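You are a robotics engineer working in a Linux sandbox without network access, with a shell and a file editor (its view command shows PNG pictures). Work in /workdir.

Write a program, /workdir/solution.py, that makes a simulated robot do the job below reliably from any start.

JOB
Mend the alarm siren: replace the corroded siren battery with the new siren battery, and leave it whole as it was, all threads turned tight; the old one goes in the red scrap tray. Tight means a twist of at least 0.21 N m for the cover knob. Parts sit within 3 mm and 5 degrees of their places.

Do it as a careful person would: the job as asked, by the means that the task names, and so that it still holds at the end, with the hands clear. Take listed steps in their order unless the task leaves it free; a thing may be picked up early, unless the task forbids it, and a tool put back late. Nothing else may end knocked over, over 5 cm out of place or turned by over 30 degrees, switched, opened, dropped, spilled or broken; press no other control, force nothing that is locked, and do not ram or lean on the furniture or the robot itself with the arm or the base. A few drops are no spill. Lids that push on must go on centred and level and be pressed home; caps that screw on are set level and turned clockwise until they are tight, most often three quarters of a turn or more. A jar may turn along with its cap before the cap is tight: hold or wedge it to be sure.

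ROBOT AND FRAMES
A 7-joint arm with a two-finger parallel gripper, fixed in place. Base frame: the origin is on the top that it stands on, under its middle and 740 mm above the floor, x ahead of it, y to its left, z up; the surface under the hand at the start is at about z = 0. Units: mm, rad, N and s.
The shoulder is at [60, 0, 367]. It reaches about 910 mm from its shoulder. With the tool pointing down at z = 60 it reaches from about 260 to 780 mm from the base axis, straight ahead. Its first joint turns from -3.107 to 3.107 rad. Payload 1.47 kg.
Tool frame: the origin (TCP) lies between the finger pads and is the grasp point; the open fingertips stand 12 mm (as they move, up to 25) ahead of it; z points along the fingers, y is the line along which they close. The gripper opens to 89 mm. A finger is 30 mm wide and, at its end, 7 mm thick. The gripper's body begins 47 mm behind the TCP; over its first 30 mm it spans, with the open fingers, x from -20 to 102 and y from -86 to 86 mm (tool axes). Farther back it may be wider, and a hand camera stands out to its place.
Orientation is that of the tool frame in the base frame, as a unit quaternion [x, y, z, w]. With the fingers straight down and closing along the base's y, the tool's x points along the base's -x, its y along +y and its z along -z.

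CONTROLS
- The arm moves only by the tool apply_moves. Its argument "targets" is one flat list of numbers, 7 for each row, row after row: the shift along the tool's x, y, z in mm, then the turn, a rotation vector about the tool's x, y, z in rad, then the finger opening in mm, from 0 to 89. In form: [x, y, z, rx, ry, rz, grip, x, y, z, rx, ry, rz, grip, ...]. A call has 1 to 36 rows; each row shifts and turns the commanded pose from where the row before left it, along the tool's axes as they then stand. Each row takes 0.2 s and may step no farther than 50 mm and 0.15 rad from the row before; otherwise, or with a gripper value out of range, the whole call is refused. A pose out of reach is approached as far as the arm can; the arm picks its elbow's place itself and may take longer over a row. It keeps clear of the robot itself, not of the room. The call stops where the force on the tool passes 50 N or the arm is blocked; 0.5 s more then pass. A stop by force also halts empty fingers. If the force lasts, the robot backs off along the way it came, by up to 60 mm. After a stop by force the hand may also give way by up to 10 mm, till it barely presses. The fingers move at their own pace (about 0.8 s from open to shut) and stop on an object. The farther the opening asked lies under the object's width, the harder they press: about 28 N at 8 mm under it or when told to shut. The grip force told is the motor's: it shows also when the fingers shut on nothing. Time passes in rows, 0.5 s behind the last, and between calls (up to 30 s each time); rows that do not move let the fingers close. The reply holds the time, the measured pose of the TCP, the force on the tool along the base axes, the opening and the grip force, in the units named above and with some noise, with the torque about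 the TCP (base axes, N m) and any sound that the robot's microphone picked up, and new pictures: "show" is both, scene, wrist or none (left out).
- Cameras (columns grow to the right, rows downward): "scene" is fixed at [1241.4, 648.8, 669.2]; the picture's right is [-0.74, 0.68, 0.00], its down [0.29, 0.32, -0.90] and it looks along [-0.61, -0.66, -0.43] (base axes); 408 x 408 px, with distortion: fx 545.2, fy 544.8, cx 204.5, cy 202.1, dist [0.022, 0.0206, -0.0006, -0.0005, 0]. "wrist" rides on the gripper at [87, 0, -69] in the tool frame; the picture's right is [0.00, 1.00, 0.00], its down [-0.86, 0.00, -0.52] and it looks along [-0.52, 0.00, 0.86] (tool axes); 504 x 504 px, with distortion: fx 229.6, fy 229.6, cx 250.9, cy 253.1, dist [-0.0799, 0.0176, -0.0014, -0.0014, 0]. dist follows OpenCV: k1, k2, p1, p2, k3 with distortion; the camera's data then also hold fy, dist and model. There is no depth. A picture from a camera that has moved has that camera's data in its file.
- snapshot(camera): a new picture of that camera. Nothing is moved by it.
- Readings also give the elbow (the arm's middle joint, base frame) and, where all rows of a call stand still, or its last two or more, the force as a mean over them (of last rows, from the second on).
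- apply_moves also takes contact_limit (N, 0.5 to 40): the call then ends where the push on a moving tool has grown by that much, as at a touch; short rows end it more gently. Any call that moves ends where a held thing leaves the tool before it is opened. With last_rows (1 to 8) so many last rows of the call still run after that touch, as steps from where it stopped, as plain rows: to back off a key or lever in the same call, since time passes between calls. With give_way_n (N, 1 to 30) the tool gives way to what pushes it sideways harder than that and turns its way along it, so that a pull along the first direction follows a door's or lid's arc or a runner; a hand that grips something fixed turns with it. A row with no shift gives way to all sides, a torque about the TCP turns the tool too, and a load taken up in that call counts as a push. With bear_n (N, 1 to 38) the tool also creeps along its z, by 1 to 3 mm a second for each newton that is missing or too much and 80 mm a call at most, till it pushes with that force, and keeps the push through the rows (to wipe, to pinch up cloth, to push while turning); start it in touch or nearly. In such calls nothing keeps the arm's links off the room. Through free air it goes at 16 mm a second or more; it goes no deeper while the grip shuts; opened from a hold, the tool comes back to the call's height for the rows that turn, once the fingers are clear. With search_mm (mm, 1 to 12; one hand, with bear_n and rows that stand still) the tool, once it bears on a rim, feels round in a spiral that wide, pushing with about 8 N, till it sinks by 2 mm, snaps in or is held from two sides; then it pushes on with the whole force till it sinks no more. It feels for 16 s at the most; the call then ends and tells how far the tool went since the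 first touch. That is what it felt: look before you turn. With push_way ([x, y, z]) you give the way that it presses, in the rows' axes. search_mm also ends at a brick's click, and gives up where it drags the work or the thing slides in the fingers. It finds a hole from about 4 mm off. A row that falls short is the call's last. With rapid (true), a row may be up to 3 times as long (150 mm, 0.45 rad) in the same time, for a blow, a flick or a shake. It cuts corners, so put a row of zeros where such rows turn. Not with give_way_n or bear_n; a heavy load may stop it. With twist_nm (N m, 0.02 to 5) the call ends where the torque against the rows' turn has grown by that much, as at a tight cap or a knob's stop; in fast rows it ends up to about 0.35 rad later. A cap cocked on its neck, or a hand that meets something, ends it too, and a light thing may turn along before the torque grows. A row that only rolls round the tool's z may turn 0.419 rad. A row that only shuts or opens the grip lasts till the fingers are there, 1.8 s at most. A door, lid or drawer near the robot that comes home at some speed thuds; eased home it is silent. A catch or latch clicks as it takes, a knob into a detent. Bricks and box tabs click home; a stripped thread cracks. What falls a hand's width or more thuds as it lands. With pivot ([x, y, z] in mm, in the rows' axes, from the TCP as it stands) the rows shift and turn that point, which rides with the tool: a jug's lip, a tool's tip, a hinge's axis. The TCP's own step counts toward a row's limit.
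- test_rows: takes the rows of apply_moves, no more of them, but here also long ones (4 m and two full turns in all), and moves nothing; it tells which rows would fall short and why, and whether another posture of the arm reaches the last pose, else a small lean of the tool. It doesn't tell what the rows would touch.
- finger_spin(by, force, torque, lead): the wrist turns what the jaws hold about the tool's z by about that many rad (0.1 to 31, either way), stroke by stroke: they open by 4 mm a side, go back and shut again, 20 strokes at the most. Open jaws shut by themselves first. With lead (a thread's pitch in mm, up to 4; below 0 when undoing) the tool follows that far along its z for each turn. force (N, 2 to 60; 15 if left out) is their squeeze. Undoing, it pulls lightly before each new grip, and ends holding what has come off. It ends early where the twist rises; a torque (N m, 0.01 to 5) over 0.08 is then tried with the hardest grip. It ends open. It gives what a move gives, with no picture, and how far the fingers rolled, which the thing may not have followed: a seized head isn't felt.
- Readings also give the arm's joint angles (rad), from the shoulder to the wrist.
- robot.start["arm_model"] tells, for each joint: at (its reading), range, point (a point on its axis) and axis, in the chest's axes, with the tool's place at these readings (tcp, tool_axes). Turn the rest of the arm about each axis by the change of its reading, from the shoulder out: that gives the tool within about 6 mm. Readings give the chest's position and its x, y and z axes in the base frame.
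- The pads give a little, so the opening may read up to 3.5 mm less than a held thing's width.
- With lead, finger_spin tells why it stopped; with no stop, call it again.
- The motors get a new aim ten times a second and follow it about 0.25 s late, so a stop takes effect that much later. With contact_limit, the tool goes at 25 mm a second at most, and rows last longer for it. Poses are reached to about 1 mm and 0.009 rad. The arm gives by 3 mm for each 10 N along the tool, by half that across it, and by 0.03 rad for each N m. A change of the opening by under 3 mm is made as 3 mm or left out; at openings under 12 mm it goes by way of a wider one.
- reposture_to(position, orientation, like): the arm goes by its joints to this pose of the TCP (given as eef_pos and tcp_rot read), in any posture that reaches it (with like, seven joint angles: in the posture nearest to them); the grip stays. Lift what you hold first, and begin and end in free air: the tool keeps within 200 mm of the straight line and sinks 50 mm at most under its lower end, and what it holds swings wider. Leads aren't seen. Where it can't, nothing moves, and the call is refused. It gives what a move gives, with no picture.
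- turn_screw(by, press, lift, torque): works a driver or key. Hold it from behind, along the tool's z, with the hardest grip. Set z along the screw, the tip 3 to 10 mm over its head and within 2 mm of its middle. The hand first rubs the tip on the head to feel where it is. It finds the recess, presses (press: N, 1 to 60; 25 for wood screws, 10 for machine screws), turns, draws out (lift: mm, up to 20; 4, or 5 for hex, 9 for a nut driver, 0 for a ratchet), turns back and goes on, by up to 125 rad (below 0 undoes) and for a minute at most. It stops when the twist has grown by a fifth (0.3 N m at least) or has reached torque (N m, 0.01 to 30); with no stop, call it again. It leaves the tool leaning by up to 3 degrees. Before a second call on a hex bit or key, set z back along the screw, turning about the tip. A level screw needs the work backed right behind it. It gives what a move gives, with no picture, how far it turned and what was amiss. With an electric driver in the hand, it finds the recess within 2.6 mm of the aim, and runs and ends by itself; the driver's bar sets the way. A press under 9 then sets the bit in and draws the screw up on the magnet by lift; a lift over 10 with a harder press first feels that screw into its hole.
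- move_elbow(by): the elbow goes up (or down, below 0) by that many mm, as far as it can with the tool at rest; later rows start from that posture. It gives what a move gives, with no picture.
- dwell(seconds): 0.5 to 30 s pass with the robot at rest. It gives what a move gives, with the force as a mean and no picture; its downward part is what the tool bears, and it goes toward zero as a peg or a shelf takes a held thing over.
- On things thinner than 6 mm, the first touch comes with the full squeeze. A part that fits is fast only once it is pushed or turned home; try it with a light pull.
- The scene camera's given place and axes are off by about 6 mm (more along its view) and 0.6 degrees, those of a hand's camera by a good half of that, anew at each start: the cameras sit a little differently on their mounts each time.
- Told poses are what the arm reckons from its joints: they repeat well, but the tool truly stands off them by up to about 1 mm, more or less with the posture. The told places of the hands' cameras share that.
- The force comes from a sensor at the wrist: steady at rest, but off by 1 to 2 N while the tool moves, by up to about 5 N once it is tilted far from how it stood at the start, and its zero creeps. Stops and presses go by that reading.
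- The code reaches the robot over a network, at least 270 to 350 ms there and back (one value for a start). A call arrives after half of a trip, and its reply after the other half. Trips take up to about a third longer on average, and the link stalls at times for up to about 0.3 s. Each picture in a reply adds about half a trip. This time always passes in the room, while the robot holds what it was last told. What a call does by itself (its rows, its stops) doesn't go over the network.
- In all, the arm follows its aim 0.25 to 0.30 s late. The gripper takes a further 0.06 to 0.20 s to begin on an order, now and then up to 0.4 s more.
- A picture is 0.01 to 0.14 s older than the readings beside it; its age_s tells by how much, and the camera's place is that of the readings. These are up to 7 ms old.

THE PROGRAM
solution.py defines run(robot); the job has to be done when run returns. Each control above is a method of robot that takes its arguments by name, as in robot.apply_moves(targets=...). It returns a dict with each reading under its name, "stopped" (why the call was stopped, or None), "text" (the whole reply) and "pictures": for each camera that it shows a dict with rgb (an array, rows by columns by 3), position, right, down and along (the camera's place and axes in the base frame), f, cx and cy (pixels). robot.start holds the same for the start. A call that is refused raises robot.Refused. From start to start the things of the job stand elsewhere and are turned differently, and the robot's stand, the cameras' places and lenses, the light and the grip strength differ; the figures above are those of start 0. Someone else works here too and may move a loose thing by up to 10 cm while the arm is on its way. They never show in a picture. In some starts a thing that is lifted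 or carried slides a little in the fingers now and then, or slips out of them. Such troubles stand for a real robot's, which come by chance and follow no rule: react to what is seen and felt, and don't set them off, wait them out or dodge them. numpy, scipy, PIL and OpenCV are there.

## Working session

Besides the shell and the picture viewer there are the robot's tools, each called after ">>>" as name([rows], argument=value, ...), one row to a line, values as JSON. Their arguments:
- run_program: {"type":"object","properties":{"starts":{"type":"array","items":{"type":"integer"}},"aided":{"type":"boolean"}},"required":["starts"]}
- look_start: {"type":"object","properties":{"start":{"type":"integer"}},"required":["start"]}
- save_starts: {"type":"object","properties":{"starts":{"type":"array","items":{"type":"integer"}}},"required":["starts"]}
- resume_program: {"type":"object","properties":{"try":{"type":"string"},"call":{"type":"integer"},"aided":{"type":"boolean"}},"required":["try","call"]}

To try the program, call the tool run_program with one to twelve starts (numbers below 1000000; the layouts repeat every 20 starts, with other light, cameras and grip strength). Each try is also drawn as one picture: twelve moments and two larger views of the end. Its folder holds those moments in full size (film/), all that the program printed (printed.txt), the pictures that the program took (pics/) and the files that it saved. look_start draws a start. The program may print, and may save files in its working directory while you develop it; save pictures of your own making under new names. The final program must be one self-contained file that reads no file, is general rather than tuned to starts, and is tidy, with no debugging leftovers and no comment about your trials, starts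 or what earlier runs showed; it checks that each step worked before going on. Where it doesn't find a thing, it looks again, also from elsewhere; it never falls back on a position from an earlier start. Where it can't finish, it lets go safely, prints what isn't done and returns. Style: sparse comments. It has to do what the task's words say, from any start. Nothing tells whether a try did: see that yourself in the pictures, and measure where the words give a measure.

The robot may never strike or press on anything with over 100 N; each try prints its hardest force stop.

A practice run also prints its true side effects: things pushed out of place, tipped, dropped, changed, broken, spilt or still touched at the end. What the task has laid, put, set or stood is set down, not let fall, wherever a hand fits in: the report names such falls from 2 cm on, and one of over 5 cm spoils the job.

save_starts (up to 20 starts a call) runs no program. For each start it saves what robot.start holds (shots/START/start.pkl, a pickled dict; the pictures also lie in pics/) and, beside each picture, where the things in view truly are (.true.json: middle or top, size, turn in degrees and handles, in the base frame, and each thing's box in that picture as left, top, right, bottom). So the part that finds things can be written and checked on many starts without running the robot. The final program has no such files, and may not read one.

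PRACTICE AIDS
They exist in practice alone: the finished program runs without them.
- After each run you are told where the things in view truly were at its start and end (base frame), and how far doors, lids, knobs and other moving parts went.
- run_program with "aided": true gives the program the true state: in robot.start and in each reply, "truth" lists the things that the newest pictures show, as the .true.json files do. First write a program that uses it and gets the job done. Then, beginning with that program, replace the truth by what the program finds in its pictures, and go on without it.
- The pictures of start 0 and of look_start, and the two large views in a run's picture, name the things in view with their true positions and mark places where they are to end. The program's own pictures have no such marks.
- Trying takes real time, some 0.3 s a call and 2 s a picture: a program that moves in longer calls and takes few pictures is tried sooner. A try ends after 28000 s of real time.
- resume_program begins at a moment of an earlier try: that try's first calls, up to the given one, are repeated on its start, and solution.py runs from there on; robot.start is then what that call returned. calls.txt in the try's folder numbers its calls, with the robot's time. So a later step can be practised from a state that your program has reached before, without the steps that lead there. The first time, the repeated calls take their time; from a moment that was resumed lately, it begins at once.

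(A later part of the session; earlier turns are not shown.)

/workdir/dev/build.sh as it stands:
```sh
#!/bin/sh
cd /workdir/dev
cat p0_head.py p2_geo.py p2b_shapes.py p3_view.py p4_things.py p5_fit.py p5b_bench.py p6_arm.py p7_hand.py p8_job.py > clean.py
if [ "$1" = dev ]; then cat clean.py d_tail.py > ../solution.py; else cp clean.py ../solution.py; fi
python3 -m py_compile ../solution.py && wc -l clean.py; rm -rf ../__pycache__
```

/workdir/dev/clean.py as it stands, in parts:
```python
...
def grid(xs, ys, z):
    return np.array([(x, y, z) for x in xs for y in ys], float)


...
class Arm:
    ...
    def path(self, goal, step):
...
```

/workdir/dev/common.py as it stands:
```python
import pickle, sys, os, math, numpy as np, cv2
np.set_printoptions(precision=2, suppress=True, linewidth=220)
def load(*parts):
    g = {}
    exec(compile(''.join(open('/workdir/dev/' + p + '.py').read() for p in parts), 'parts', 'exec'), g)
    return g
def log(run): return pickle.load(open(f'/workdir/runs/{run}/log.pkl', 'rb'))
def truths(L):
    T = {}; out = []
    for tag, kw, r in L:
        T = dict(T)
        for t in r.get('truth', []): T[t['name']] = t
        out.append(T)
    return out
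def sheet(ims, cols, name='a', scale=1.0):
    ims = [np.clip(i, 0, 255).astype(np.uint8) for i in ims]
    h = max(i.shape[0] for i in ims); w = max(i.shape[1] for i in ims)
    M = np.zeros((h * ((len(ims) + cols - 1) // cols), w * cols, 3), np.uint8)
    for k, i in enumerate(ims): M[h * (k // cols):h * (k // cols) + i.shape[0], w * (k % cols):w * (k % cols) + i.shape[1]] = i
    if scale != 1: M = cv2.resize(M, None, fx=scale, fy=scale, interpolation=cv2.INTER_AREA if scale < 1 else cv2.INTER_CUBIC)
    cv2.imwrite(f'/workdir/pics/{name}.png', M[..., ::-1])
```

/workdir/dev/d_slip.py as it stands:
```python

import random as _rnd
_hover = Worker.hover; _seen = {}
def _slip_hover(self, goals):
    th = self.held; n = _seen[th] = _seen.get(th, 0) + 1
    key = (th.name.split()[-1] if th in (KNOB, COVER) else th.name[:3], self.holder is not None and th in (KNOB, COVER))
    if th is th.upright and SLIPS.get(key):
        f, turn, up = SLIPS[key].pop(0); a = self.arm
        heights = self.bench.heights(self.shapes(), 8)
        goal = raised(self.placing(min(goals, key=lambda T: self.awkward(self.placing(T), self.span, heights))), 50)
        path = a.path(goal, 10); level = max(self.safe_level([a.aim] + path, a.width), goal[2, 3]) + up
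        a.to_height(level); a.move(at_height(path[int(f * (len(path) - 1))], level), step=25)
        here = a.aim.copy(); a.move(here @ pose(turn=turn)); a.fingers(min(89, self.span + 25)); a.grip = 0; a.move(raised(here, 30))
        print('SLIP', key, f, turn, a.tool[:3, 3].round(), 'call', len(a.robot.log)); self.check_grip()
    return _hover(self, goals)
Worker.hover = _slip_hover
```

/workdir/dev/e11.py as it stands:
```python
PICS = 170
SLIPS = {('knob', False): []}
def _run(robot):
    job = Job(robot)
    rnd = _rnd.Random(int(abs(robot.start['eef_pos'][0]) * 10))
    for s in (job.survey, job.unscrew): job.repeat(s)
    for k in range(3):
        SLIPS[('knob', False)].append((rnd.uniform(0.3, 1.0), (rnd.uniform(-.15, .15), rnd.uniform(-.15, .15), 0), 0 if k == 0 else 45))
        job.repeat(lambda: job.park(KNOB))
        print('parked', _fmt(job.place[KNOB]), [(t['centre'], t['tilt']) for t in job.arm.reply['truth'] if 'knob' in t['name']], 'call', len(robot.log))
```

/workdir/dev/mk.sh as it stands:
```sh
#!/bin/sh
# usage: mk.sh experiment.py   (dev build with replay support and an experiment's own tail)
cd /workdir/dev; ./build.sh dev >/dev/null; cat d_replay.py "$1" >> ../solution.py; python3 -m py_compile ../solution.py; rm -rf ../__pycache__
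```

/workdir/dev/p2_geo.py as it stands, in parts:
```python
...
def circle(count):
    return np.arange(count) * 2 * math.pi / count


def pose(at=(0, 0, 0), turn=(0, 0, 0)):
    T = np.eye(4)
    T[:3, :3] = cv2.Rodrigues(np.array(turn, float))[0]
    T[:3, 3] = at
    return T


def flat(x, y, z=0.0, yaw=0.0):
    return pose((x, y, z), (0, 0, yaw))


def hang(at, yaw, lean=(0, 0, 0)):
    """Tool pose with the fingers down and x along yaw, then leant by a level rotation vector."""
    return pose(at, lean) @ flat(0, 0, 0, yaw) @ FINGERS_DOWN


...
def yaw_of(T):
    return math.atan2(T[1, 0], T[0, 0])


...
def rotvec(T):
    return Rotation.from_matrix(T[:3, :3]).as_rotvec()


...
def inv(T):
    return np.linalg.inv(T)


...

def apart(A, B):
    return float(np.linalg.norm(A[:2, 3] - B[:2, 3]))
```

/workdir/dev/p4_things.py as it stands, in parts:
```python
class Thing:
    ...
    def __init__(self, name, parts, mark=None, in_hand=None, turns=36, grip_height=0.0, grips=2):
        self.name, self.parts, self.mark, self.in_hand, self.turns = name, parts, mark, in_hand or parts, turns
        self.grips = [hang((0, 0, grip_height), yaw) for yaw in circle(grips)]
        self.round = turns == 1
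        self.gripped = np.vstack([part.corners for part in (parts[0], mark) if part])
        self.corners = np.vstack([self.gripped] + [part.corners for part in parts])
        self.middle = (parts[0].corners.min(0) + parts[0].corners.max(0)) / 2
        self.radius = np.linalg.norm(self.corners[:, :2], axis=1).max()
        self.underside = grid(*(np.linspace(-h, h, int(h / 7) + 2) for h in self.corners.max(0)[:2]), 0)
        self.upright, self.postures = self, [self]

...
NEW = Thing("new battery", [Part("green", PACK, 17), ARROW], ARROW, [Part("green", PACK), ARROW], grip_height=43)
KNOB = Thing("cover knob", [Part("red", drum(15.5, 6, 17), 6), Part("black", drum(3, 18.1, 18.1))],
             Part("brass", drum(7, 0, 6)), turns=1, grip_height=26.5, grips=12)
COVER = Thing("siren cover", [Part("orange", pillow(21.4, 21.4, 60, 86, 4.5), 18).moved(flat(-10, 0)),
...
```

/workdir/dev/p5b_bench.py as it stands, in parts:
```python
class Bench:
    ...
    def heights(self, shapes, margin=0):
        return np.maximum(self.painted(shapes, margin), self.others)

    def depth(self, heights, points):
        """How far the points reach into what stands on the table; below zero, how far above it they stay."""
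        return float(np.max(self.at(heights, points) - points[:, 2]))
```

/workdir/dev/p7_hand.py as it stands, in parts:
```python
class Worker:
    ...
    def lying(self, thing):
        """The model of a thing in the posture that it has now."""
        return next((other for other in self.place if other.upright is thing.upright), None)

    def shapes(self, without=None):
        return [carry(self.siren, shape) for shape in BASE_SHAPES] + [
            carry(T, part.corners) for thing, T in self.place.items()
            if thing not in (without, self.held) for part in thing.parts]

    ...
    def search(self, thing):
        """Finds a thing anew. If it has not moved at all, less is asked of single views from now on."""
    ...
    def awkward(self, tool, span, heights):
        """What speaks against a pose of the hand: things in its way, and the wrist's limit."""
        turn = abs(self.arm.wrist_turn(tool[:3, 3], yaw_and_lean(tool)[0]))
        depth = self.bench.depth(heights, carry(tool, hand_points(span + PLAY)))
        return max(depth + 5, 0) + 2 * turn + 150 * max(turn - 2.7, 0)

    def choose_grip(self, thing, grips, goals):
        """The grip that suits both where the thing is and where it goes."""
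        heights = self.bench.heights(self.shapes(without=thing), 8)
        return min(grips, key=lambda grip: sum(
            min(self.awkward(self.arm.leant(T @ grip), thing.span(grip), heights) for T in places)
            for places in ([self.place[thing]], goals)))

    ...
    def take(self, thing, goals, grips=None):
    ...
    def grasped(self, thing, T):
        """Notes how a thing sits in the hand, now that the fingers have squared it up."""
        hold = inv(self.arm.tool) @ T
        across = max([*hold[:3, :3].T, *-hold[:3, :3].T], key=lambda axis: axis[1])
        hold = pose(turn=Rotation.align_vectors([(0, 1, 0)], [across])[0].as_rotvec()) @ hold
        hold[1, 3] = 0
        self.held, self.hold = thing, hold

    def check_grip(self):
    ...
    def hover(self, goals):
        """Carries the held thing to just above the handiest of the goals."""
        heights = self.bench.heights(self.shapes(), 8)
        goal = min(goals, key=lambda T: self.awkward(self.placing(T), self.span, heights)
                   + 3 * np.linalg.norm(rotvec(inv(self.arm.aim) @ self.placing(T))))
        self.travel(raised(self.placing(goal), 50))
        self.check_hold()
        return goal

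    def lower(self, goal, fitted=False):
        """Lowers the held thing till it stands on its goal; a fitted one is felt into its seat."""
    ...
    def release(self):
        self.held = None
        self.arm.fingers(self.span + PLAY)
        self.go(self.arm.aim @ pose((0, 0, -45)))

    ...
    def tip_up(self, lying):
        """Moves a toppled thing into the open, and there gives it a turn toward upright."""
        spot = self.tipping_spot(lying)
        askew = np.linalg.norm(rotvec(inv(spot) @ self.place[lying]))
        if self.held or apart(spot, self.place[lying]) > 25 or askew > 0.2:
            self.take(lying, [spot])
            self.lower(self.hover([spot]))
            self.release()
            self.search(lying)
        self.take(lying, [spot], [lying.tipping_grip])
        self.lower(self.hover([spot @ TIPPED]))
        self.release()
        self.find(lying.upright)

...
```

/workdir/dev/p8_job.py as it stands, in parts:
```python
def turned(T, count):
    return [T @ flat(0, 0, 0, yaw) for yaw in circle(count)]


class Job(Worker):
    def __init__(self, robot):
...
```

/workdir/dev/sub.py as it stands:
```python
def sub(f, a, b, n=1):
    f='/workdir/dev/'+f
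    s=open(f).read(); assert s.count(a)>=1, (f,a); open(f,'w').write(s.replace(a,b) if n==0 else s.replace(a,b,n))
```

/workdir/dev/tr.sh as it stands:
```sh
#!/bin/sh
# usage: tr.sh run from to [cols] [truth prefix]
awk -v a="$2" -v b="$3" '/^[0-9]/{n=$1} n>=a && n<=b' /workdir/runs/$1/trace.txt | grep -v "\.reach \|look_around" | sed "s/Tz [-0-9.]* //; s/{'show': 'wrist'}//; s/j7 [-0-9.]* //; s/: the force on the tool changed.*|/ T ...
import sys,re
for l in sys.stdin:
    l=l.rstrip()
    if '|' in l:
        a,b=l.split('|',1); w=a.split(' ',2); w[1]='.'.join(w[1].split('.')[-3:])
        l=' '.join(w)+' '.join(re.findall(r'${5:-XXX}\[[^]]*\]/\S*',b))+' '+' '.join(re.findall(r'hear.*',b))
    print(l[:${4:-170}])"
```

```bash
cd /workdir/dev; ./tr.sh 030_start309 100 200 185 cov | cut -c1-185
```

```text
 FOUND cover knob posture 2 (22.9 -424.8 0.0 y19.4 t0.0)
113 straddle.travel.go t423 [23.2, -423.8, 164.1] yaw-70.8 [-0.006, -0.001] F [-0.4, 0.3, 0.1] w 52.1  
114 tip_up.take.straddle t424 [23.3, -423.7, 164.0] yaw-70.7 [-0.006, -0.001] F [-0.3, 0.3, 0.0] w 52.1  
 follow cover knob True m1.00 f0.67 (22.6 -423.9 0.0 y19.4 t0.0)
115 take.straddle.go t429 [22.3, -423.0, 68.5] yaw-70.6 [0.004, -0.001] F [-0.1, 0.4, 0.3] w 52.1 {cl6}  
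116 tip_up.take.straddle t430 [22.3, -422.8, 68.7] yaw-70.6 [0.004, -0.001] F [-0.2, 0.3, 0.3] w 52.1  
 follow cover knob True m1.00 f0.73 (22.8 -424.6 0.0 y19.4 t0.0)
118 tip_up.take.straddle t433 [22.5, -424.5, 26.1] yaw-70.7 [-0.006, -0.001] F [-0.3, 0.0, 0.3] w 52.1 {cl5}  
119 take.straddle.unmoved t434 [22.5, -424.4, 26.2] yaw-70.6 [-0.004, -0.002] F [-0.2, 0.3, 0.2] w 52.1  
 follow cover knob True m0.70 f0.75 (22.6 -424.7 0.0 y19.4 t0.0)
120 tip_up.take.fingers t436 [22.5, -424.4, 26.3] yaw-70.7 [-0.006, -0.001] F [-0.1, 0.4, 0.4] w 31.6  
121 hover.travel.go t438 [23.2, -424.6, 46.6] yaw-70.6 [-0.004, -0.002] F [-0.1, 0.2, -0.1] w 31.6 {cl12}  
122 hover.travel.go t442 [24.3, -439.4, 74.9] yaw175.6 [0.002, -0.0] F [-0.1, 0.3, -0.2] w 31.6  
123 _slip_hover.hover.check_hold t443 [23.9, -439.7, 75.1] yaw175.6 [0.002, -0.0] F [0.0, 0.2, -0.1] w 31.6 cov[23, -440, 57]/-41/180 
 hold cover knob [ 0.3 0. 26.3] yaw-90.0 [-0.001 0. ] m0.44 (23.7 -439.7 48.8 y-94.4 t0.1)
124 tip_up.lower.go t445 [23.8, -439.6, 49.2] yaw175.6 [0.002, -0.0] F [-0.1, 0.3, -0.2] w 31.6 {cl6}  
126 tip_up.lower.check_hold t447 [24.3, -440.3, 47.2] yaw175.1 [0.002, -0.0] F [-0.2, 0.3, 0.1] w 31.6 cov[24, -440, 29]/-41/180 
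 hold cover knob [ 0.3 0. 26.3] yaw-90.0 [-0.001 0. ] m0.44 (24.1 -440.3 20.9 y-94.9 t0.1)
127 tip_up.lower t451 [24.5, -440.3, 26.6] yaw175.1 [0.002, -0.0] F [-0.2, 0.4, 0.3] w 31.6 {cl4} stopped in row 13 TOUCH  
 lowered cover knob gap1.4 off0.4
128 tip_up.release.fingers t452 [24.6, -440.4, 26.6] yaw175.1 [0.002, -0.0] F [-0.1, 0.2, 0.1] w 51.5  
129 tip_up.release.go t454 [24.8, -439.4, 71.9] yaw175.1 [0.002, -0.0] F [-0.1, 0.0, 0.0] w 51.5  
 FOUND cover knob posture 2 (23.7 -440.0 0.0 y20.0 t0.0) ([24.0, -440.0, 9.0], -41.0, 180)
139 straddle.travel.go t478 [31.8, -437.8, 164.6] yaw19.8 [-0.444, -0.162] F [-0.2, -0.5, -0.7] w 51.5  
140 tip_up.take.straddle t479 [31.7, -438.1, 164.4] yaw20.0 [-0.443, -0.161] F [-0.4, -0.5, -0.6] w 51.5 cov[24, -440, 9]/-41/180 
 follow cover knob True m0.95 f0.75 (24.2 -440.1 0.0 y20.0 t0.0)
141 take.straddle.go t484 [50.4, -431.0, 68.7] yaw20.0 [-0.443, -0.161] F [-0.2, -0.5, -0.8] w 51.5 {cl6}  
142 tip_up.take.straddle t486 [50.4, -430.5, 68.5] yaw20.0 [-0.443, -0.161] F [-0.3, -0.6, -0.6] w 51.5 cov[24, -440, 9]/-41/180 
 follow cover knob True m0.65 f0.79 (23.9 -440.2 0.0 y20.0 t0.0)
144 tip_up.take.straddle t489 [31.4, -436.9, 32.0] yaw20.0 [-0.443, -0.161] F [-0.1, -0.4, -0.7] w 51.5 {cl5}  
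145 take.straddle.unmoved t490 [31.4, -436.9, 31.9] yaw20.0 [-0.443, -0.161] F [-0.3, -0.2, -0.7] w 51.5 cov[24, -440, 9]/-41/180 
 follow cover knob True m0.56 f0.79 (23.9 -440.2 0.0 y20.0 t0.0)
146 tip_up.take.fingers t492 [31.3, -436.9, 32.0] yaw20.0 [-0.443, -0.161] F [-0.1, -0.2, -0.6] w 30.4  
147 hover.travel.go t494 [31.6, -437.3, 60.8] yaw20.0 [-0.443, -0.161] F [-0.3, -0.3, -1.1] w 30.4 {cl12}  
148 hover.travel.go t499 [18.8, -518.8, 76.7] yaw-94.8 [-0.071, -0.838] F [-0.2, 0.5, -1.5] w 30.4  
149 hover.travel.mind_elbow t501 [17.5, -518.4, 75.9] yaw-94.5 [-0.07, -0.838] F [-0.4, 0.2, -1.7] w 30.4 {'by': 400}  
150 _slip_hover.hover.check_hold t502 [17.5, -518.4, 75.9] yaw-94.5 [-0.07, -0.838] F [-0.5, 0.2, -1.8] w 30.4 cov[15, -541, 66]/178/95 
 hold cover knob [ 7.9 0. 31.6] yaw0.0 [-0.471 -0. ] m0.90 (15.0 -549.1 65.5 y-93.3 t85.4)
151 tip_up.lower.go t504 [16.6, -520.4, 51.1] yaw-94.3 [-0.072, -0.829] F [-0.3, 0.3, -1.8] w 30.4 {cl6}  
154 tip_up.lower.check_hold t508 [17.8, -519.1, 47.7] yaw-94.3 [-0.072, -0.829] F [-0.4, 0.2, -1.7] w 30.4 cov[16, -541, 38]/178/96 
 hold cover knob [ 7.9 0. 31.6] yaw0.0 [-0.471 -0. ] m0.86 (15.2 -549.7 36.7 y-91.8 t84.4)
155 tip_up.lower t511 [17.7, -519.0, 39.3] yaw-94.6 [-0.07, -0.819] F [-0.5, 0.1, -1.7] w 30.4 {cl4}  
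156 tip_up.lower.go t512 [18.2, -519.0, 69.4] yaw-94.6 [-0.068, -0.818] F [-0.4, 0.2, -1.5] w 30.4  
157 hover.travel.go t516 [23.6, -448.5, 80.5] yaw-94.6 [0.032, 0.466] F [-0.3, 0.3, 1.1] w 30.4  
158 hover.travel.mind_elbow t518 [23.5, -449.0, 81.2] yaw-94.6 [0.037, 0.467] F [-0.4, 0.1, 0.8] w 30.4 {'by': 400}  
159 _slip_hover.hover.check_hold t519 [23.8, -448.5, 80.7] yaw-94.6 [0.035, 0.468] F [-0.4, 0.1, 0.8] w 30.4 cov[24, -441, 58]/-156/180 
 hold cover knob [ 7.9 0. 31.6] yaw0.0 [-0.471 -0. ] m0.31 (24.4 -440.6 49.1 y-94.6 t0.2)
160 tip_up.lower.go t521 [24.0, -449.0, 55.0] yaw-94.6 [0.035, 0.468] F [-0.5, 0.2, 1.2] w 30.4 {cl6}  
165 tip_up.lower.check_hold t526 [22.9, -447.9, 52.8] yaw-94.6 [0.035, 0.468] F [-0.3, 0.1, 1.2] w 30.4 cov[23, -440, 30]/-156/180 
 hold cover knob [ 7.9 0. 31. ] yaw0.0 [-0.471 -0. ] m0.50 (23.4 -440.3 21.8 y-94.6 t0.2)
166 tip_up.lower t530 [22.9, -448.2, 32.0] yaw-94.6 [0.035, 0.468] F [-0.5, 0.1, 1.5] w 30.4 {cl4} stopped in row 13 TOUCH  
 lowered cover knob gap2.0 off0.8
167 tip_up.release.fingers t532 [22.8, -448.2, 32.0] yaw-95.1 [0.04, 0.465] F [-0.4, 0.0, 1.3] w 51.5  
168 tip_up.release.go t533 [20.8, -469.2, 71.7] yaw-95.1 [0.04, 0.465] F [-0.5, 0.0, 1.3] w 51.5  
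 FOUND cover knob posture 2 (23.7 -440.0 0.0 y-0.0 t0.0)
177 straddle.travel.go t560 [32.0, -440.6, 165.0] yaw-0.4 [-0.466, 0.001] F [-0.4, -0.8, -0.6] w 51.5  
178 tip_up.take.straddle t561 [32.0, -440.4, 164.7] yaw-0.3 [-0.466, 0.003] F [-0.4, -0.8, -0.5] w 51.5  
 follow cover knob True m0.95 f0.75 (23.8 -440.3 0.0 y-0.0 t0.0)
179 take.straddle.go t566 [51.5, -440.3, 69.5] yaw0.1 [-0.475, -0.0] F [-0.4, -0.6, -0.2] w 51.5 {cl6}  
180 tip_up.take.straddle t567 [51.6, -440.2, 69.7] yaw0.1 [-0.475, -0.0] F [-0.5, -0.5, -0.1] w 51.5  
 follow cover knob True m0.61 f0.77 (23.2 -440.5 0.0 y-0.0 t0.0)
182 tip_up.take.straddle t571 [31.6, -440.5, 32.0] yaw0.0 [-0.466, 0.002] F [-0.3, -0.7, -0.2] w 51.5 {cl5}  
183 take.straddle.unmoved t572 [31.5, -440.4, 31.9] yaw0.0 [-0.466, 0.002] F [-0.4, -0.8, -0.3] w 51.5  
 follow cover knob True m0.63 f0.79 (21.7 -440.0 0.0 y-0.0 t0.0)
184 tip_up.take.fingers t573 [31.5, -440.5, 32.0] yaw0.0 [-0.466, 0.002] F [-0.4, -0.8, -0.2] w 29.4  
185 hover.travel.go t576 [31.2, -439.9, 63.3] yaw0.0 [-0.466, 0.002] F [-0.4, -0.8, -0.4] w 29.4 {cl12}  
186 hover.travel.go t580 [17.5, -519.2, 78.2] yaw-94.3 [-0.069, -0.842] F [-1.1, 0.5, -2.0] w 29.4  
187 hover.travel.mind_elbow t582 [17.2, -518.7, 77.9] yaw-94.1 [-0.068, -0.842] F [-0.7, 0.0, -1.8] w 29.4 {'by': 400}  
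188 _slip_hover.hover.check_hold t583 [17.4, -518.8, 77.8] yaw-94.3 [-0.069, -0.842] F [-0.5, -0.1, -2.0] w 29.4 cov[15, -541, 68]/165/95 
 hold cover knob [ 6.3 0. 33.8] yaw0.0 [-0.466 -0. ] m0.95 (14.8 -550.6 65.0 y-92.4 t85.4)
189 tip_up.lower.go t585 [17.7, -518.8, 60.7] yaw-94.8 [-0.067, -0.834] F [-0.4, -0.1, -1.7] w 29.4 {cl6}  
192 tip_up.lower.check_hold t589 [17.8, -518.1, 51.6] yaw-95.1 [-0.075, -0.828] F [-0.3, 0.0, -1.5] w 29.4 cov[16, -541, 41]/161/96 
 hold cover knob [ 6.3 0. 33.9] yaw0.0 [-0.466 -0. ] m0.90 (15.0 -549.7 38.0 y-95.2 t84.0)
193 tip_up.lower t592 [18.2, -518.6, 46.9] yaw-94.9 [-0.075, -0.824] F [-0.6, -0.1, -1.4] w 29.4 {cl4}  
194 tip_up.lower.go t593 [18.4, -518.2, 76.8] yaw-94.9 [-0.075, -0.824] F [-0.5, 0.0, -1.7] w 29.4  
195 hover.travel.go t596 [22.1, -450.7, 81.9] yaw-94.5 [0.042, 0.467] F [-0.3, -0.4, 0.9] w 29.4  
196 hover.travel.mind_elbow t598 [22.1, -451.1, 82.6] yaw-94.4 [0.04, 0.463] F [-0.5, 0.1, 0.9] w 29.4 {'by': 400}  
197 _slip_hover.hover.check_hold t599 [22.1, -450.7, 82.1] yaw-94.5 [0.04, 0.465] F [-0.5, 0.0, 1.2] w 29.4 cov[23, -443, 59]/108/180 
 hold cover knob [ 6.3 0. 42.7] yaw0.0 [-0.466 -0. ] m0.47 (23.4 -436.4 41.4 y-94.6 t0.2)
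198 tip_up.lower.go t601 [22.3, -455.1, 63.6] yaw-94.4 [0.04, 0.463] F [-0.4, 0.1, 1.1] w 29.4 {cl6}  
200 tip_up.lower.check_hold t603 [22.4, -454.4, 61.2] yaw-94.8 [0.033, 0.463] F [-0.5, -0.2, 1.2] w 29.4 cov[23, -447, 38]/108/180 
 hold cover knob [ 6.3 0. 42.5] yaw0.0 [-0.466 -0. ] m0.47 (23.3 -440.3 20.6 y-94.6 t0.3)
```

```bash
cd /workdir/dev; python3 - <<'E'
from common import *
L=log('030_start309')
for i in (147,148,149,151,154,155):
    r=L[i][2]; print(i,r['joint angles'],r['elbow'],r['eef_pos'],r['stopped'])
print(L[155][2]['text'][-500:])
print(L[0][2]['arm_model']['range'])
for run in ('030_start300','030_start305'):
    L=log(run)
    for i,(t,k,r) in enumerate(L):
        if t.endswith('tip_up.lower') and abs(r['tcp_rot'][3])+abs(r['tcp_rot'][2])>0.3: print(run,i,r['joint angles'],r['elbow'],r['eef_pos'],(r['stopped'] or '')[:30])
E
cat p2b_shapes.py
```

```text
147 [-1.738, 0.492, 0.218, 2.316, -1.316, 0.585, -0.684] [41.0, -183.0, 601.0] [31.6, -437.3, 60.8] None
148 [-2.635, 0.86, 0.833, 2.361, -3.06, 0.794, 2.402] [-135.0, -152.9, 531.1] [18.8, -518.8, 76.7] None
149 [-2.635, 0.859, 0.829, 2.361, -3.063, 0.794, 2.403] [-135.0, -152.9, 531.1] [17.5, -518.4, 75.9] None
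151 [-3.06, 1.496, 1.031, 2.33, -3.058, 0.859, 1.66] [-229.9, -69.0, 362.0] [16.6, -520.4, 51.1] None
154 [-3.058, 1.501, 1.025, 2.33, -3.068, 0.862, 1.663] [-229.2, -68.9, 360.0] [17.8, -519.1, 47.7] None
155 [-3.061, 1.534, 1.019, 2.311, -3.054, 0.855, 1.628] [-229.0, -68.0, 349.9] [17.7, -519.0, 39.3] None
0.313, -0.342]
force: [-0.5, 0.1, -1.7]
torque: [-0.18, -0.02, 0.03]
gripper_width: 30.4
finger_force: 27.7
joint angles: [-3.061, 1.534, 1.019, 2.311, -3.054, 0.855, 1.628]
elbow: [-229.0, -68.0, 349.9]
out of reach, approached as far as the arm can: row 6 (row 6: joint 1, 5 at its end (1 is at the shoulder); short by 4.0 mm and 0.017 rad)
joints allow a turn about the tool's z of: [1.396, -4.887]
chest position: [0.1, -0.2, 367.0]
chest axes: [[1.0, 0.0, 0.0], [0.0, 1.0, 0.0], [0.0, 0.0, 1.0]]
[[-3.05433, 3.05433], [-2.02458, 2.05949], [-3.05433, 3.05433], [-0.05236, 3.15905], [-3.05433, 3.05433], [-1.65806, 3.10669], [-3.05433, 3.05433]]
030_start300 92 [0.106, 1.152, -0.229, 2.26, 0.002, -1.251, 0.25] [348.1, 19.0, 439.0] [583.9, -66.0, 26.1] stopped in row 15: the force o
030_start300 191 [0.421, 1.178, -0.325, 2.262, 0.002, -1.255, 0.361] [330.8, 103.2, 433.1] [584.6, 47.7, 25.9] stopped in row 13: the force o
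030_start305 163 [0.798, 1.192, 0.257, 1.911, 0.051, -0.941, -0.293] [253.9, 218.1, 428.0] [401.7, 537.3, 26.9] stopped in row 15: the force o
030_start305 215 [0.969, 1.175, 0.042, 1.901, 0.003, -0.935, -0.047] [223.1, 241.2, 432.0] [403.3, 539.7, 26.5] stopped in row 15: the force o
030_start305 351 [0.745, 1.155, 0.255, 2.281, -0.01, -1.265, -0.276] [263.0, 204.9, 438.8] [337.3, 441.6, 26.3] stopped in row 15: the force o
030_start305 406 [0.55, 1.206, 0.328, 1.955, -0.552, -0.815, -0.311] [300.0, 167.2, 425.0] [357.5, 535.8, 26.2] stopped in row 14: the force o
def drum(radius, z0, z1, x=0.0, y=0.0):
    return np.array([(x + radius * math.cos(a), y + radius * math.sin(a), z) for a in circle(24) for z in {z0, z1}])


def slab(half_x, half_y, z0, z1, corner=0.0):
    """A box with rounded upright edges."""
    angles = np.linspace(0, math.pi / 2, 5 if corner else 1)
    return np.array([(sx * (half_x - corner + corner * math.cos(a)), sy * (half_y - corner + corner * math.sin(a)), z)
                     for a in angles for sx in (1, -1) for sy in (1, -1) for z in {z0, z1}])


def pillow(half_x, half_y, z0, z1, corner):
    """A box with rounded upright and top edges."""
    layers = [slab(half_x, half_y, z0, z0, corner)]
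    for a in np.linspace(0, math.pi / 2, 4):
        less, z = corner * (1 - math.cos(a)), z1 - corner * (1 - math.sin(a))
        layers.append(slab(half_x - less, half_y - less, z, z, corner - less + 0.01))
    return np.vstack(layers)


def grid(xs, ys, z):
    return np.array([(x, y, z) for x in xs for y in ys], float)


def tip_reach(width):
    return float(np.interp(width, (0, 15, 32, 46, 60, 75, 89), (25.5, 25.5, 24.8, 23.4, 21.3, 17.6, 12.4)))


def hand_points(width):
    """The underside of the fingers, the body and the camera, in the tool's frame."""
    half, tip, across = width / 2, tip_reach(width), (-15, 0, 15)
    return np.vstack([grid(across, (-half - 8, -half, half, half + 8), tip),
                      grid(across, (-half - 16, half + 16), tip - 22),
                      grid(across, (-half - 30, half + 30), tip - 38),
                      grid((-20, 0, 20), np.linspace(-86, 86, 13), -44),
                      grid(np.linspace(-40, 110, 11), (-30, -15, 0, 15, 30), -47)])


WRIST_UNDERSIDE = np.vstack([grid((x,), (-50, 0, 50), z) for x, z in ((-50, -100), (-60, -160), (-125, -215), (-125, -280))])


class Part:
    """A convex piece of one colour. The lowest band of its outline may be too vague to fit."""

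    def __init__(self, colour, corners, vague=0.0):
        self.colour, self.corners, self.vague = colour, corners, vague

    def moved(self, T):
        return Part(self.colour, carry(T, self.corners), self.vague)
```

View /workdir/runs/030_start309/film.png

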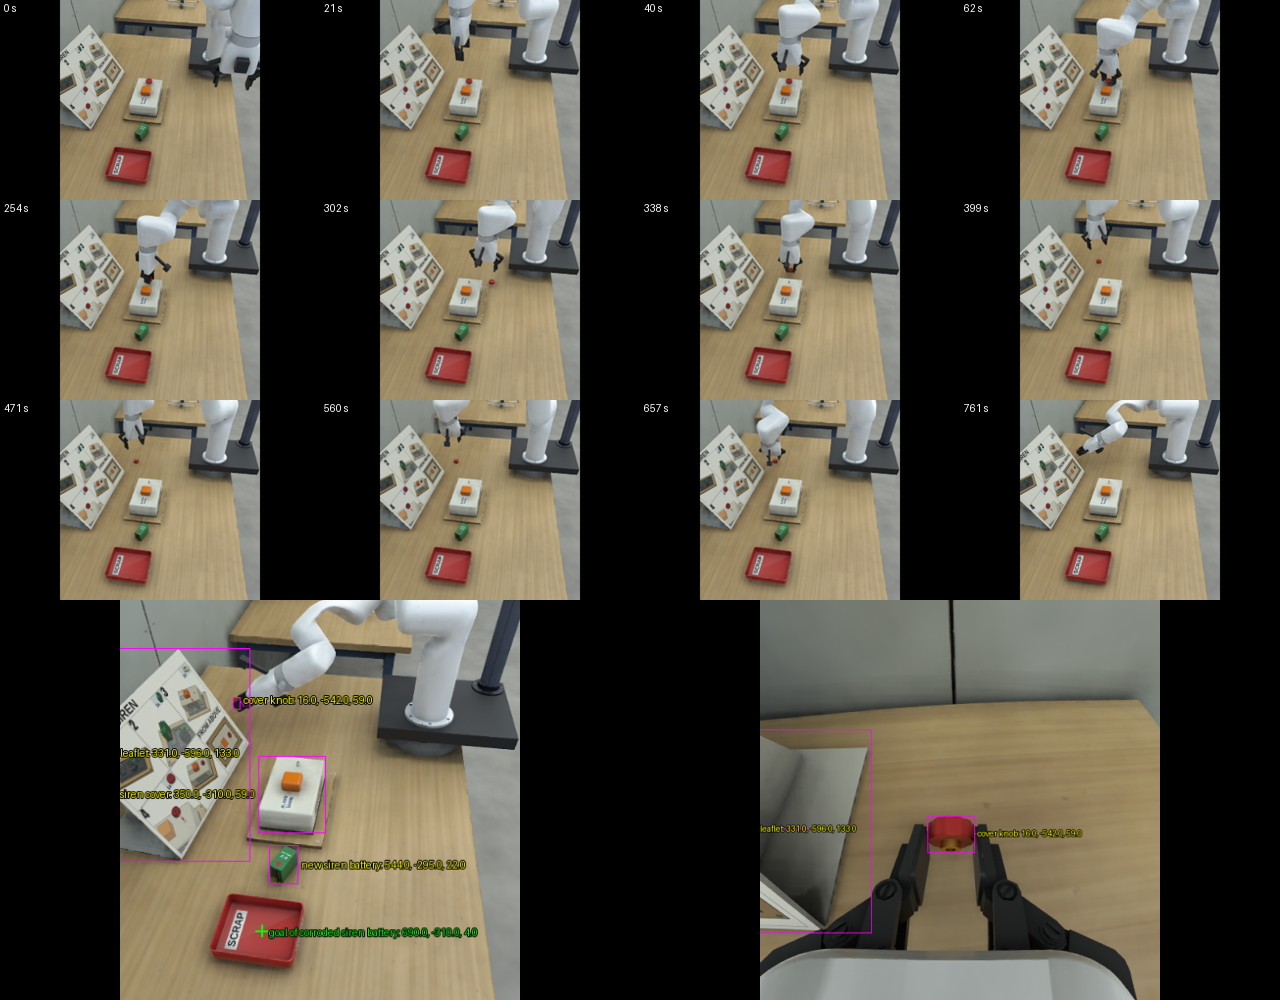

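```bash
cd /workdir/dev; python3 - <<'E'
from common import *
import glob
for d in sorted(glob.glob('/workdir/runs/029_*')+glob.glob('/workdir/runs/026_*')):
    run=os.path.basename(d); L=log(run); J=np.array([r['joint angles'] for t,k,r in L if 'joint angles' in r])
    oo=[(i,t.split('.')[0]) for i,(t,k,r) in enumerate(L) if 'out of reach' in r['text']]
    print(run,'j1 %.2f j3 %.2f j5 %.2f j6 %.2f..%.2f j7 %.2f'%(abs(J[:,0]).max(),abs(J[:,2]).max(),abs(J[:,4]).max(),J[:,5].min(),J[:,5].max(),abs(J[:,6]).max()),oo[:6])
E
```

```text
026_start108 j1 2.58 j3 1.43 j5 1.35 j6 0.15..1.13 j7 3.07 [(32, 'park'), (95, 'fit')]
026_start111 j1 2.06 j3 1.33 j5 0.77 j6 0.07..1.46 j7 3.07 []
026_start112 j1 1.33 j3 1.44 j5 0.91 j6 0.11..1.72 j7 3.05 [(4, 'survey'), (86, 'scrap'), (201, 'check_all'), (204, 'check_all')]
026_start113 j1 2.33 j3 2.65 j5 0.83 j6 0.05..1.25 j7 2.94 []
026_start114 j1 2.33 j3 2.67 j5 0.84 j6 0.05..1.47 j7 2.94 [(4, 'survey')]
026_start115 j1 2.27 j3 2.76 j5 0.94 j6 0.25..1.66 j7 3.02 [(4, 'survey'), (11, 'survey'), (37, 'park'), (95, 'fit'), (97, 'fit'), (99, 'fit')]
029_start200 j1 2.32 j3 1.58 j5 0.87 j6 0.25..1.53 j7 3.08 [(35, 'park'), (182, 'screw_on'), (228, 'check_all'), (231, 'check_all')]
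029_start201 j1 1.71 j3 1.06 j5 0.96 j6 0.17..1.45 j7 3.08 []
029_start202 j1 2.06 j3 2.68 j5 0.90 j6 0.05..1.52 j7 2.92 [(4, 'survey'), (33, 'survey'), (197, 'check_all')]
029_start203 j1 1.71 j3 1.42 j5 0.89 j6 0.27..1.28 j7 3.08 [(32, 'park'), (147, 'fit'), (179, 'screw_on')]
029_start205 j1 0.69 j3 1.06 j5 0.73 j6 0.29..1.47 j7 3.05 [(148, 'screw_on'), (151, 'screw_on')]
029_start206 j1 2.70 j3 1.55 j5 1.36 j6 0.12..1.20 j7 3.07 [(32, 'park')]
029_start207 j1 1.95 j3 1.78 j5 0.91 j6 0.06..1.51 j7 3.07 [(4, 'survey'), (15, 'survey')]
029_start215 j1 2.34 j3 2.77 j5 0.95 j6 0.23..1.19 j7 3.00 [(6, 'survey'), (9, 'survey'), (12, 'survey'), (35, 'park'), (90, 'fit')]
029_start216 j1 2.35 j3 1.61 j5 0.91 j6 0.25..1.53 j7 3.08 [(32, 'park'), (174, 'check_all'), (177, 'check_all')]
029_start217 j1 3.01 j3 1.60 j5 1.70 j6 0.07..1.42 j7 3.08 [(32, 'park'), (51, 'park'), (64, 'park'), (99, 'fit')]
029_start218 j1 3.00 j3 1.60 j5 1.71 j6 0.05..1.31 j7 3.06 [(35, 'park'), (47, 'park'), (57, 'park')]
029_start219 j1 2.11 j3 1.11 j5 0.81 j6 0.07..1.46 j7 3.06 [(58, 'park')]
```

```bash
cd /workdir/dev; python3 - <<'E'
from common import *
import glob,re
for d in sorted(glob.glob('/workdir/runs/029_*')+glob.glob('/workdir/runs/026_*')):
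    run=os.path.basename(d); L=log(run)
    if '115' in run: continue
    for i,(t,k,r) in enumerate(L):
        if 'out of reach' in r['text']:
            m=[l for l in r['text'].split('\n') if 'out of reach' in l][0]
            m=m.replace('out of reach, approached as far as the arm can: ','').replace(' (1 is at the shoulder)','')
            print(run[-3:],i,t[:22],len(k.get('targets',[]))//7,np.round(r['eef_pos']).astype(int).tolist(),np.round(r['joint angles'],1).tolist(),m[-105:])
E
```

```text
108 32 park.hover.travel.mind 0 [236, -328, 135] [-2.5, 0.5, 1.4, 2.5, -0.9, 0.7, -3.1] row 1
108 95 fit.hover.travel.mind_ 0 [505, -309, 108] [-0.7, 0.6, 0.1, 1.9, -0.1, 0.6, -2.1] row 1
112 4 survey.look_around.tra 0 [398, -215, 290] [0.2, -0.3, -0.7, 2.3, -0.2, 1.0, -2.2] row 1
112 86 scrap.hover.travel.go. 0 [614, -208, 138] [-0.7, 0.7, 0.3, 1.7, -0.3, 0.8, -2.2] row 1
112 201 check_all.look_around. 0 [400, -209, 220] [0.7, -0.2, -1.3, 2.4, -0.3, 0.8, 1.0] row 1
112 204 check_all.look_around. 0 [399, -210, 220] [-0.0, -0.1, -0.5, 2.5, -0.1, 0.8, -0.7] row 1
114 4 survey.look_around.tra 0 [300, -307, 290] [-1.1, -0.2, 0.2, 2.4, 0.0, 1.0, 2.3] row 1
200 35 park.hover.travel.mind 0 [592, -68, 149] [-0.5, 0.5, 0.4, 2.0, -0.3, 0.7, -2.0] row 1
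200 182 screw_on.fit.take.stra 0 [592, -68, 119] [-0.5, 0.6, 0.3, 2.0, -0.3, 0.7, -2.2] row 1
200 228 check_all.look_around. 0 [399, -210, 220] [0.7, -0.2, -1.3, 2.4, -0.3, 0.8, -0.6] row 1
200 231 check_all.look_around. 0 [399, -211, 220] [0.7, -0.2, -1.2, 2.4, -0.3, 0.8, -2.1] row 1
202 4 survey.look_around.tra 0 [268, -306, 290] [-1.6, -0.3, 0.6, 2.4, 0.2, 1.0, 2.2] row 1
202 33 survey.find.look_aroun 0 [556, -163, 138] [-0.2, 0.5, -0.2, 2.0, 0.1, 0.7, 0.7] row 1
202 197 check_all.look_around. 0 [250, -310, 220] [1.2, 0.3, -2.2, 2.6, 0.3, 0.8, 2.1] row 1
203 32 park.hover.travel.mind 0 [96, 567, 148] [1.2, 0.6, 0.4, 1.8, -0.3, 0.8, -2.5] row 1
203 147 fit.hover.travel.go.ch 0 [75, 349, 215] [0.8, -0.3, 0.7, 2.6, 0.3, 0.8, 2.1] row 1
203 179 screw_on.fit.take.stra 0 [96, 567, 120] [1.3, 0.6, 0.2, 1.8, -0.2, 0.7, -2.2] row 1
205 148 screw_on.fit.take.stra 0 [497, 332, 120] [0.3, 0.6, 0.4, 1.9, -0.3, 0.7, -0.6] row 1
205 151 screw_on.fit.take.stra 0 [497, 332, 120] [0.3, 0.6, 0.4, 1.9, -0.3, 0.7, -2.2] row 1
206 32 park.hover.travel.mind 0 [232, -297, 135] [-2.6, 0.4, 1.5, 2.7, -0.8, 0.6, -3.1] row 1
207 4 survey.look_around.tra 0 [456, -260, 290] [-1.9, 0.2, 1.3, 2.1, -0.2, 1.0, -2.2] row 1
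207 15 survey.look_around.tra 0 [481, -250, 155] [-0.8, 0.3, 0.3, 2.2, -0.1, 0.7, 0.9] row 1
215 6 survey.look_around.tra 0 [295, -211, 290] [-0.4, -0.5, -0.3, 2.6, -0.2, 1.0, 0.9] row 1
215 9 survey.look_around.tra 0 [295, -211, 290] [-0.2, -0.6, -0.5, 2.6, -0.3, 1.1, -0.5] row 1
215 12 survey.look_around.tra 0 [295, -211, 290] [-0.3, -0.5, -0.4, 2.6, -0.2, 1.0, -2.2] row 1
215 35 park.hover.travel.mind 0 [500, -176, 148] [2.3, -0.3, -2.6, 2.2, -0.3, 0.6, -2.3] row 1
215 90 fit.take.straddle.trav 0 [544, -75, 165] [0.3, 0.3, -0.5, 2.2, 0.2, 0.7, 2.0] row 1
216 32 park.hover.travel.mind 0 [584, -59, 149] [-0.4, 0.5, 0.3, 2.0, -0.2, 0.7, -2.0] row 1
216 174 check_all.look_around. 0 [400, -210, 220] [0.7, -0.2, -1.2, 2.4, -0.3, 0.8, -0.6] row 1
216 177 check_all.look_around. 0 [399, -211, 220] [0.7, -0.2, -1.3, 2.4, -0.3, 0.8, -2.1] row 1
217 32 park.hover.travel.mind 0 [132, -332, 135] [-3.0, 1.2, 1.6, 2.6, -1.4, 1.2, -3.1] row 1
217 51 park.take.straddle.tra 0 [349, -260, 164] [-1.9, 0.1, 1.1, 2.5, -0.1, 0.6, -0.6] row 1
217 64 park.hover.travel.mind 0 [398, -27, 194] [-0.6, -0.2, 0.6, 2.7, 0.2, 0.7, -0.2] row 1
217 99 fit.take.straddle.trav 0 [523, -199, 165] [-1.0, 0.4, 0.6, 2.1, -0.4, 0.7, -1.7] row 1
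218 35 park.hover.travel.mind 0 [132, -337, 135] [-3.0, 1.2, 1.6, 2.6, -1.4, 1.3, -3.1] row 1
218 47 park.take.straddle.tra 0 [350, -310, 165] [-1.8, 0.3, 1.0, 2.4, -0.4, 0.6, -0.6] row 1
218 57 park.hover.travel.mind 0 [391, -80, 194] [-0.8, -0.2, 0.6, 2.7, 0.2, 0.7, -0.4] row 1
219 58 park.hover.travel.mind 0 [394, -75, 194] [-0.4, -0.2, 0.2, 2.7, 0.1, 0.7, -0.3] row 1
```

```bash
cd /workdir/dev; python3 - <<'E'
from sub import sub
sub('p4_things.py','''        self.grips = [hang((0, 0, grip_height), yaw) for yaw in circle(grips)]
        self.round = turns == 1
''','''        self.round = turns == 1
''')
sub('p4_things.py','''        self.underside = grid(''','''        self.grips = [hang((0, 0, grip_height), yaw) @ pose((shift, 0, 0))
                      for shift in ((0, -6, 6) if self.radius < 25 else (0,))
                      for yaw in circle(24 if self.round else grips)]
        self.underside = grid(''')
sub('p4_things.py','turns=1, grip_height=26.5, grips=12)','turns=1, grip_height=26.5)')
sub('p5b_bench.py','''    def depth(self''','''    def slopes(self, shapes):
        """Heights that fall off over the first few mm beside each thing."""
        return np.mean([self.heights(shapes, margin) for margin in (0, 4, 8)], 0)

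    def depth(self''')
sub('p7_hand.py','''        return max(depth + 5, 0) + 2 * turn + 150 * max(turn - 2.7, 0)''','''        return 3 * max(depth + 3, 0) + 2 * turn + (turn / 1.8) ** 8''')
sub('p7_hand.py','''        heights = self.bench.heights(self.shapes(without=thing), 8)
        return min(grips, key=lambda grip: sum(''','''        heights = self.bench.slopes(self.shapes(without=thing))
        return min(grips, key=lambda grip: np.linalg.norm(grip[:2, 3]) + sum(''')
sub('p7_hand.py','''        heights = self.bench.heights(self.shapes(), 8)
        goal = min(''','''        heights = self.bench.slopes(self.shapes())
        goal = min(''')
sub('p7_hand.py','''        across = max([*hold[:3, :3].T, *-hold[:3, :3].T], key=lambda axis: axis[1])
        hold = pose(turn=Rotation.align_vectors([(0, 1, 0)], [across])[0].as_rotvec()) @ hold
        hold[1, 3] = 0
        self.held, self.hold = thing, hold
''','''        across = max([*hold[:3, :3].T, *-hold[:3, :3].T], key=lambda axis: axis[1])
        hold[:3, :3] = Rotation.align_vectors([(0, 1, 0)], [across])[0].as_matrix() @ hold[:3, :3]
        hold[1, 3] = 0
        self.held, self.hold = thing, hold
''')
sub('p7_hand.py','''        askew = np.linalg.norm(rotvec(inv(spot) @ self.place[lying]))
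        if self.held or apart(spot, self.place[lying]) > 25 or askew > 0.2:
            self.take(lying, [spot])
            self.lower(self.hover([spot]))
            self.release()
            self.search(lying)
''','''        goals = turned(spot, 24 if lying.round else 1)
        askew = min(np.linalg.norm(rotvec(inv(goal) @ self.place[lying])) for goal in goals)
        if self.held or apart(spot, self.place[lying]) > 25 or askew > 0.2:
            self.take(lying, goals[::2])
            self.lower(self.hover(goals))
            self.release()
            self.search(lying)
        if lying.round:
            self.place[lying] = flat(*self.place[lying][:3, 3], yaw_of(spot))
''')
sub('p8_job.py','''def turned(T, count):
    return [T @ flat(0, 0, 0, yaw) for yaw in circle(count)]


''','')
sub('p2_geo.py','''def apart(A, B):''','''def turned(T, count):
    return [T @ flat(0, 0, 0, yaw) for yaw in circle(count)]


def apart(A, B):''')
E
./build.sh dev; python3 - <<'E'
import sys; sys.path.insert(0,'/workdir/dev')
from t22 import *
for l in KNOB.postures+NEW.postures: print(l.name,l.round,round(l.radius,1),len(l.grips), l.middle)
E
```

```text
1252 clean.py
cover knob True 15.5 72 [ 0.   0.  11.5]
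cover knob False 17.4 12 [ 2.45  0.   15.5 ]
cover knob True 15.5 72 [0.  0.  6.6]
new battery False 32.9 2 [ 0.  0. 22.]
new battery False 26.7 4 [-0.   0.  29.2]
new battery False 36.6 4 [ 0.    0.   15.15]
new battery False 26.7 4 [-0.   0.  29.2]
new battery False 36.6 4 [ 0.    0.   15.15]
new battery False 32.9 4 [ 0.  0. 22.]
```

```bash
cd /workdir/dev; sed -i 's/heights = self.bench.heights(self.shapes(), 8)/heights = self.bench.slopes(self.shapes())/' d_slip.py; cat d_slip.py e11.py > e11x.py; ./mk.sh e11x.py
```

```text
(no output)
```

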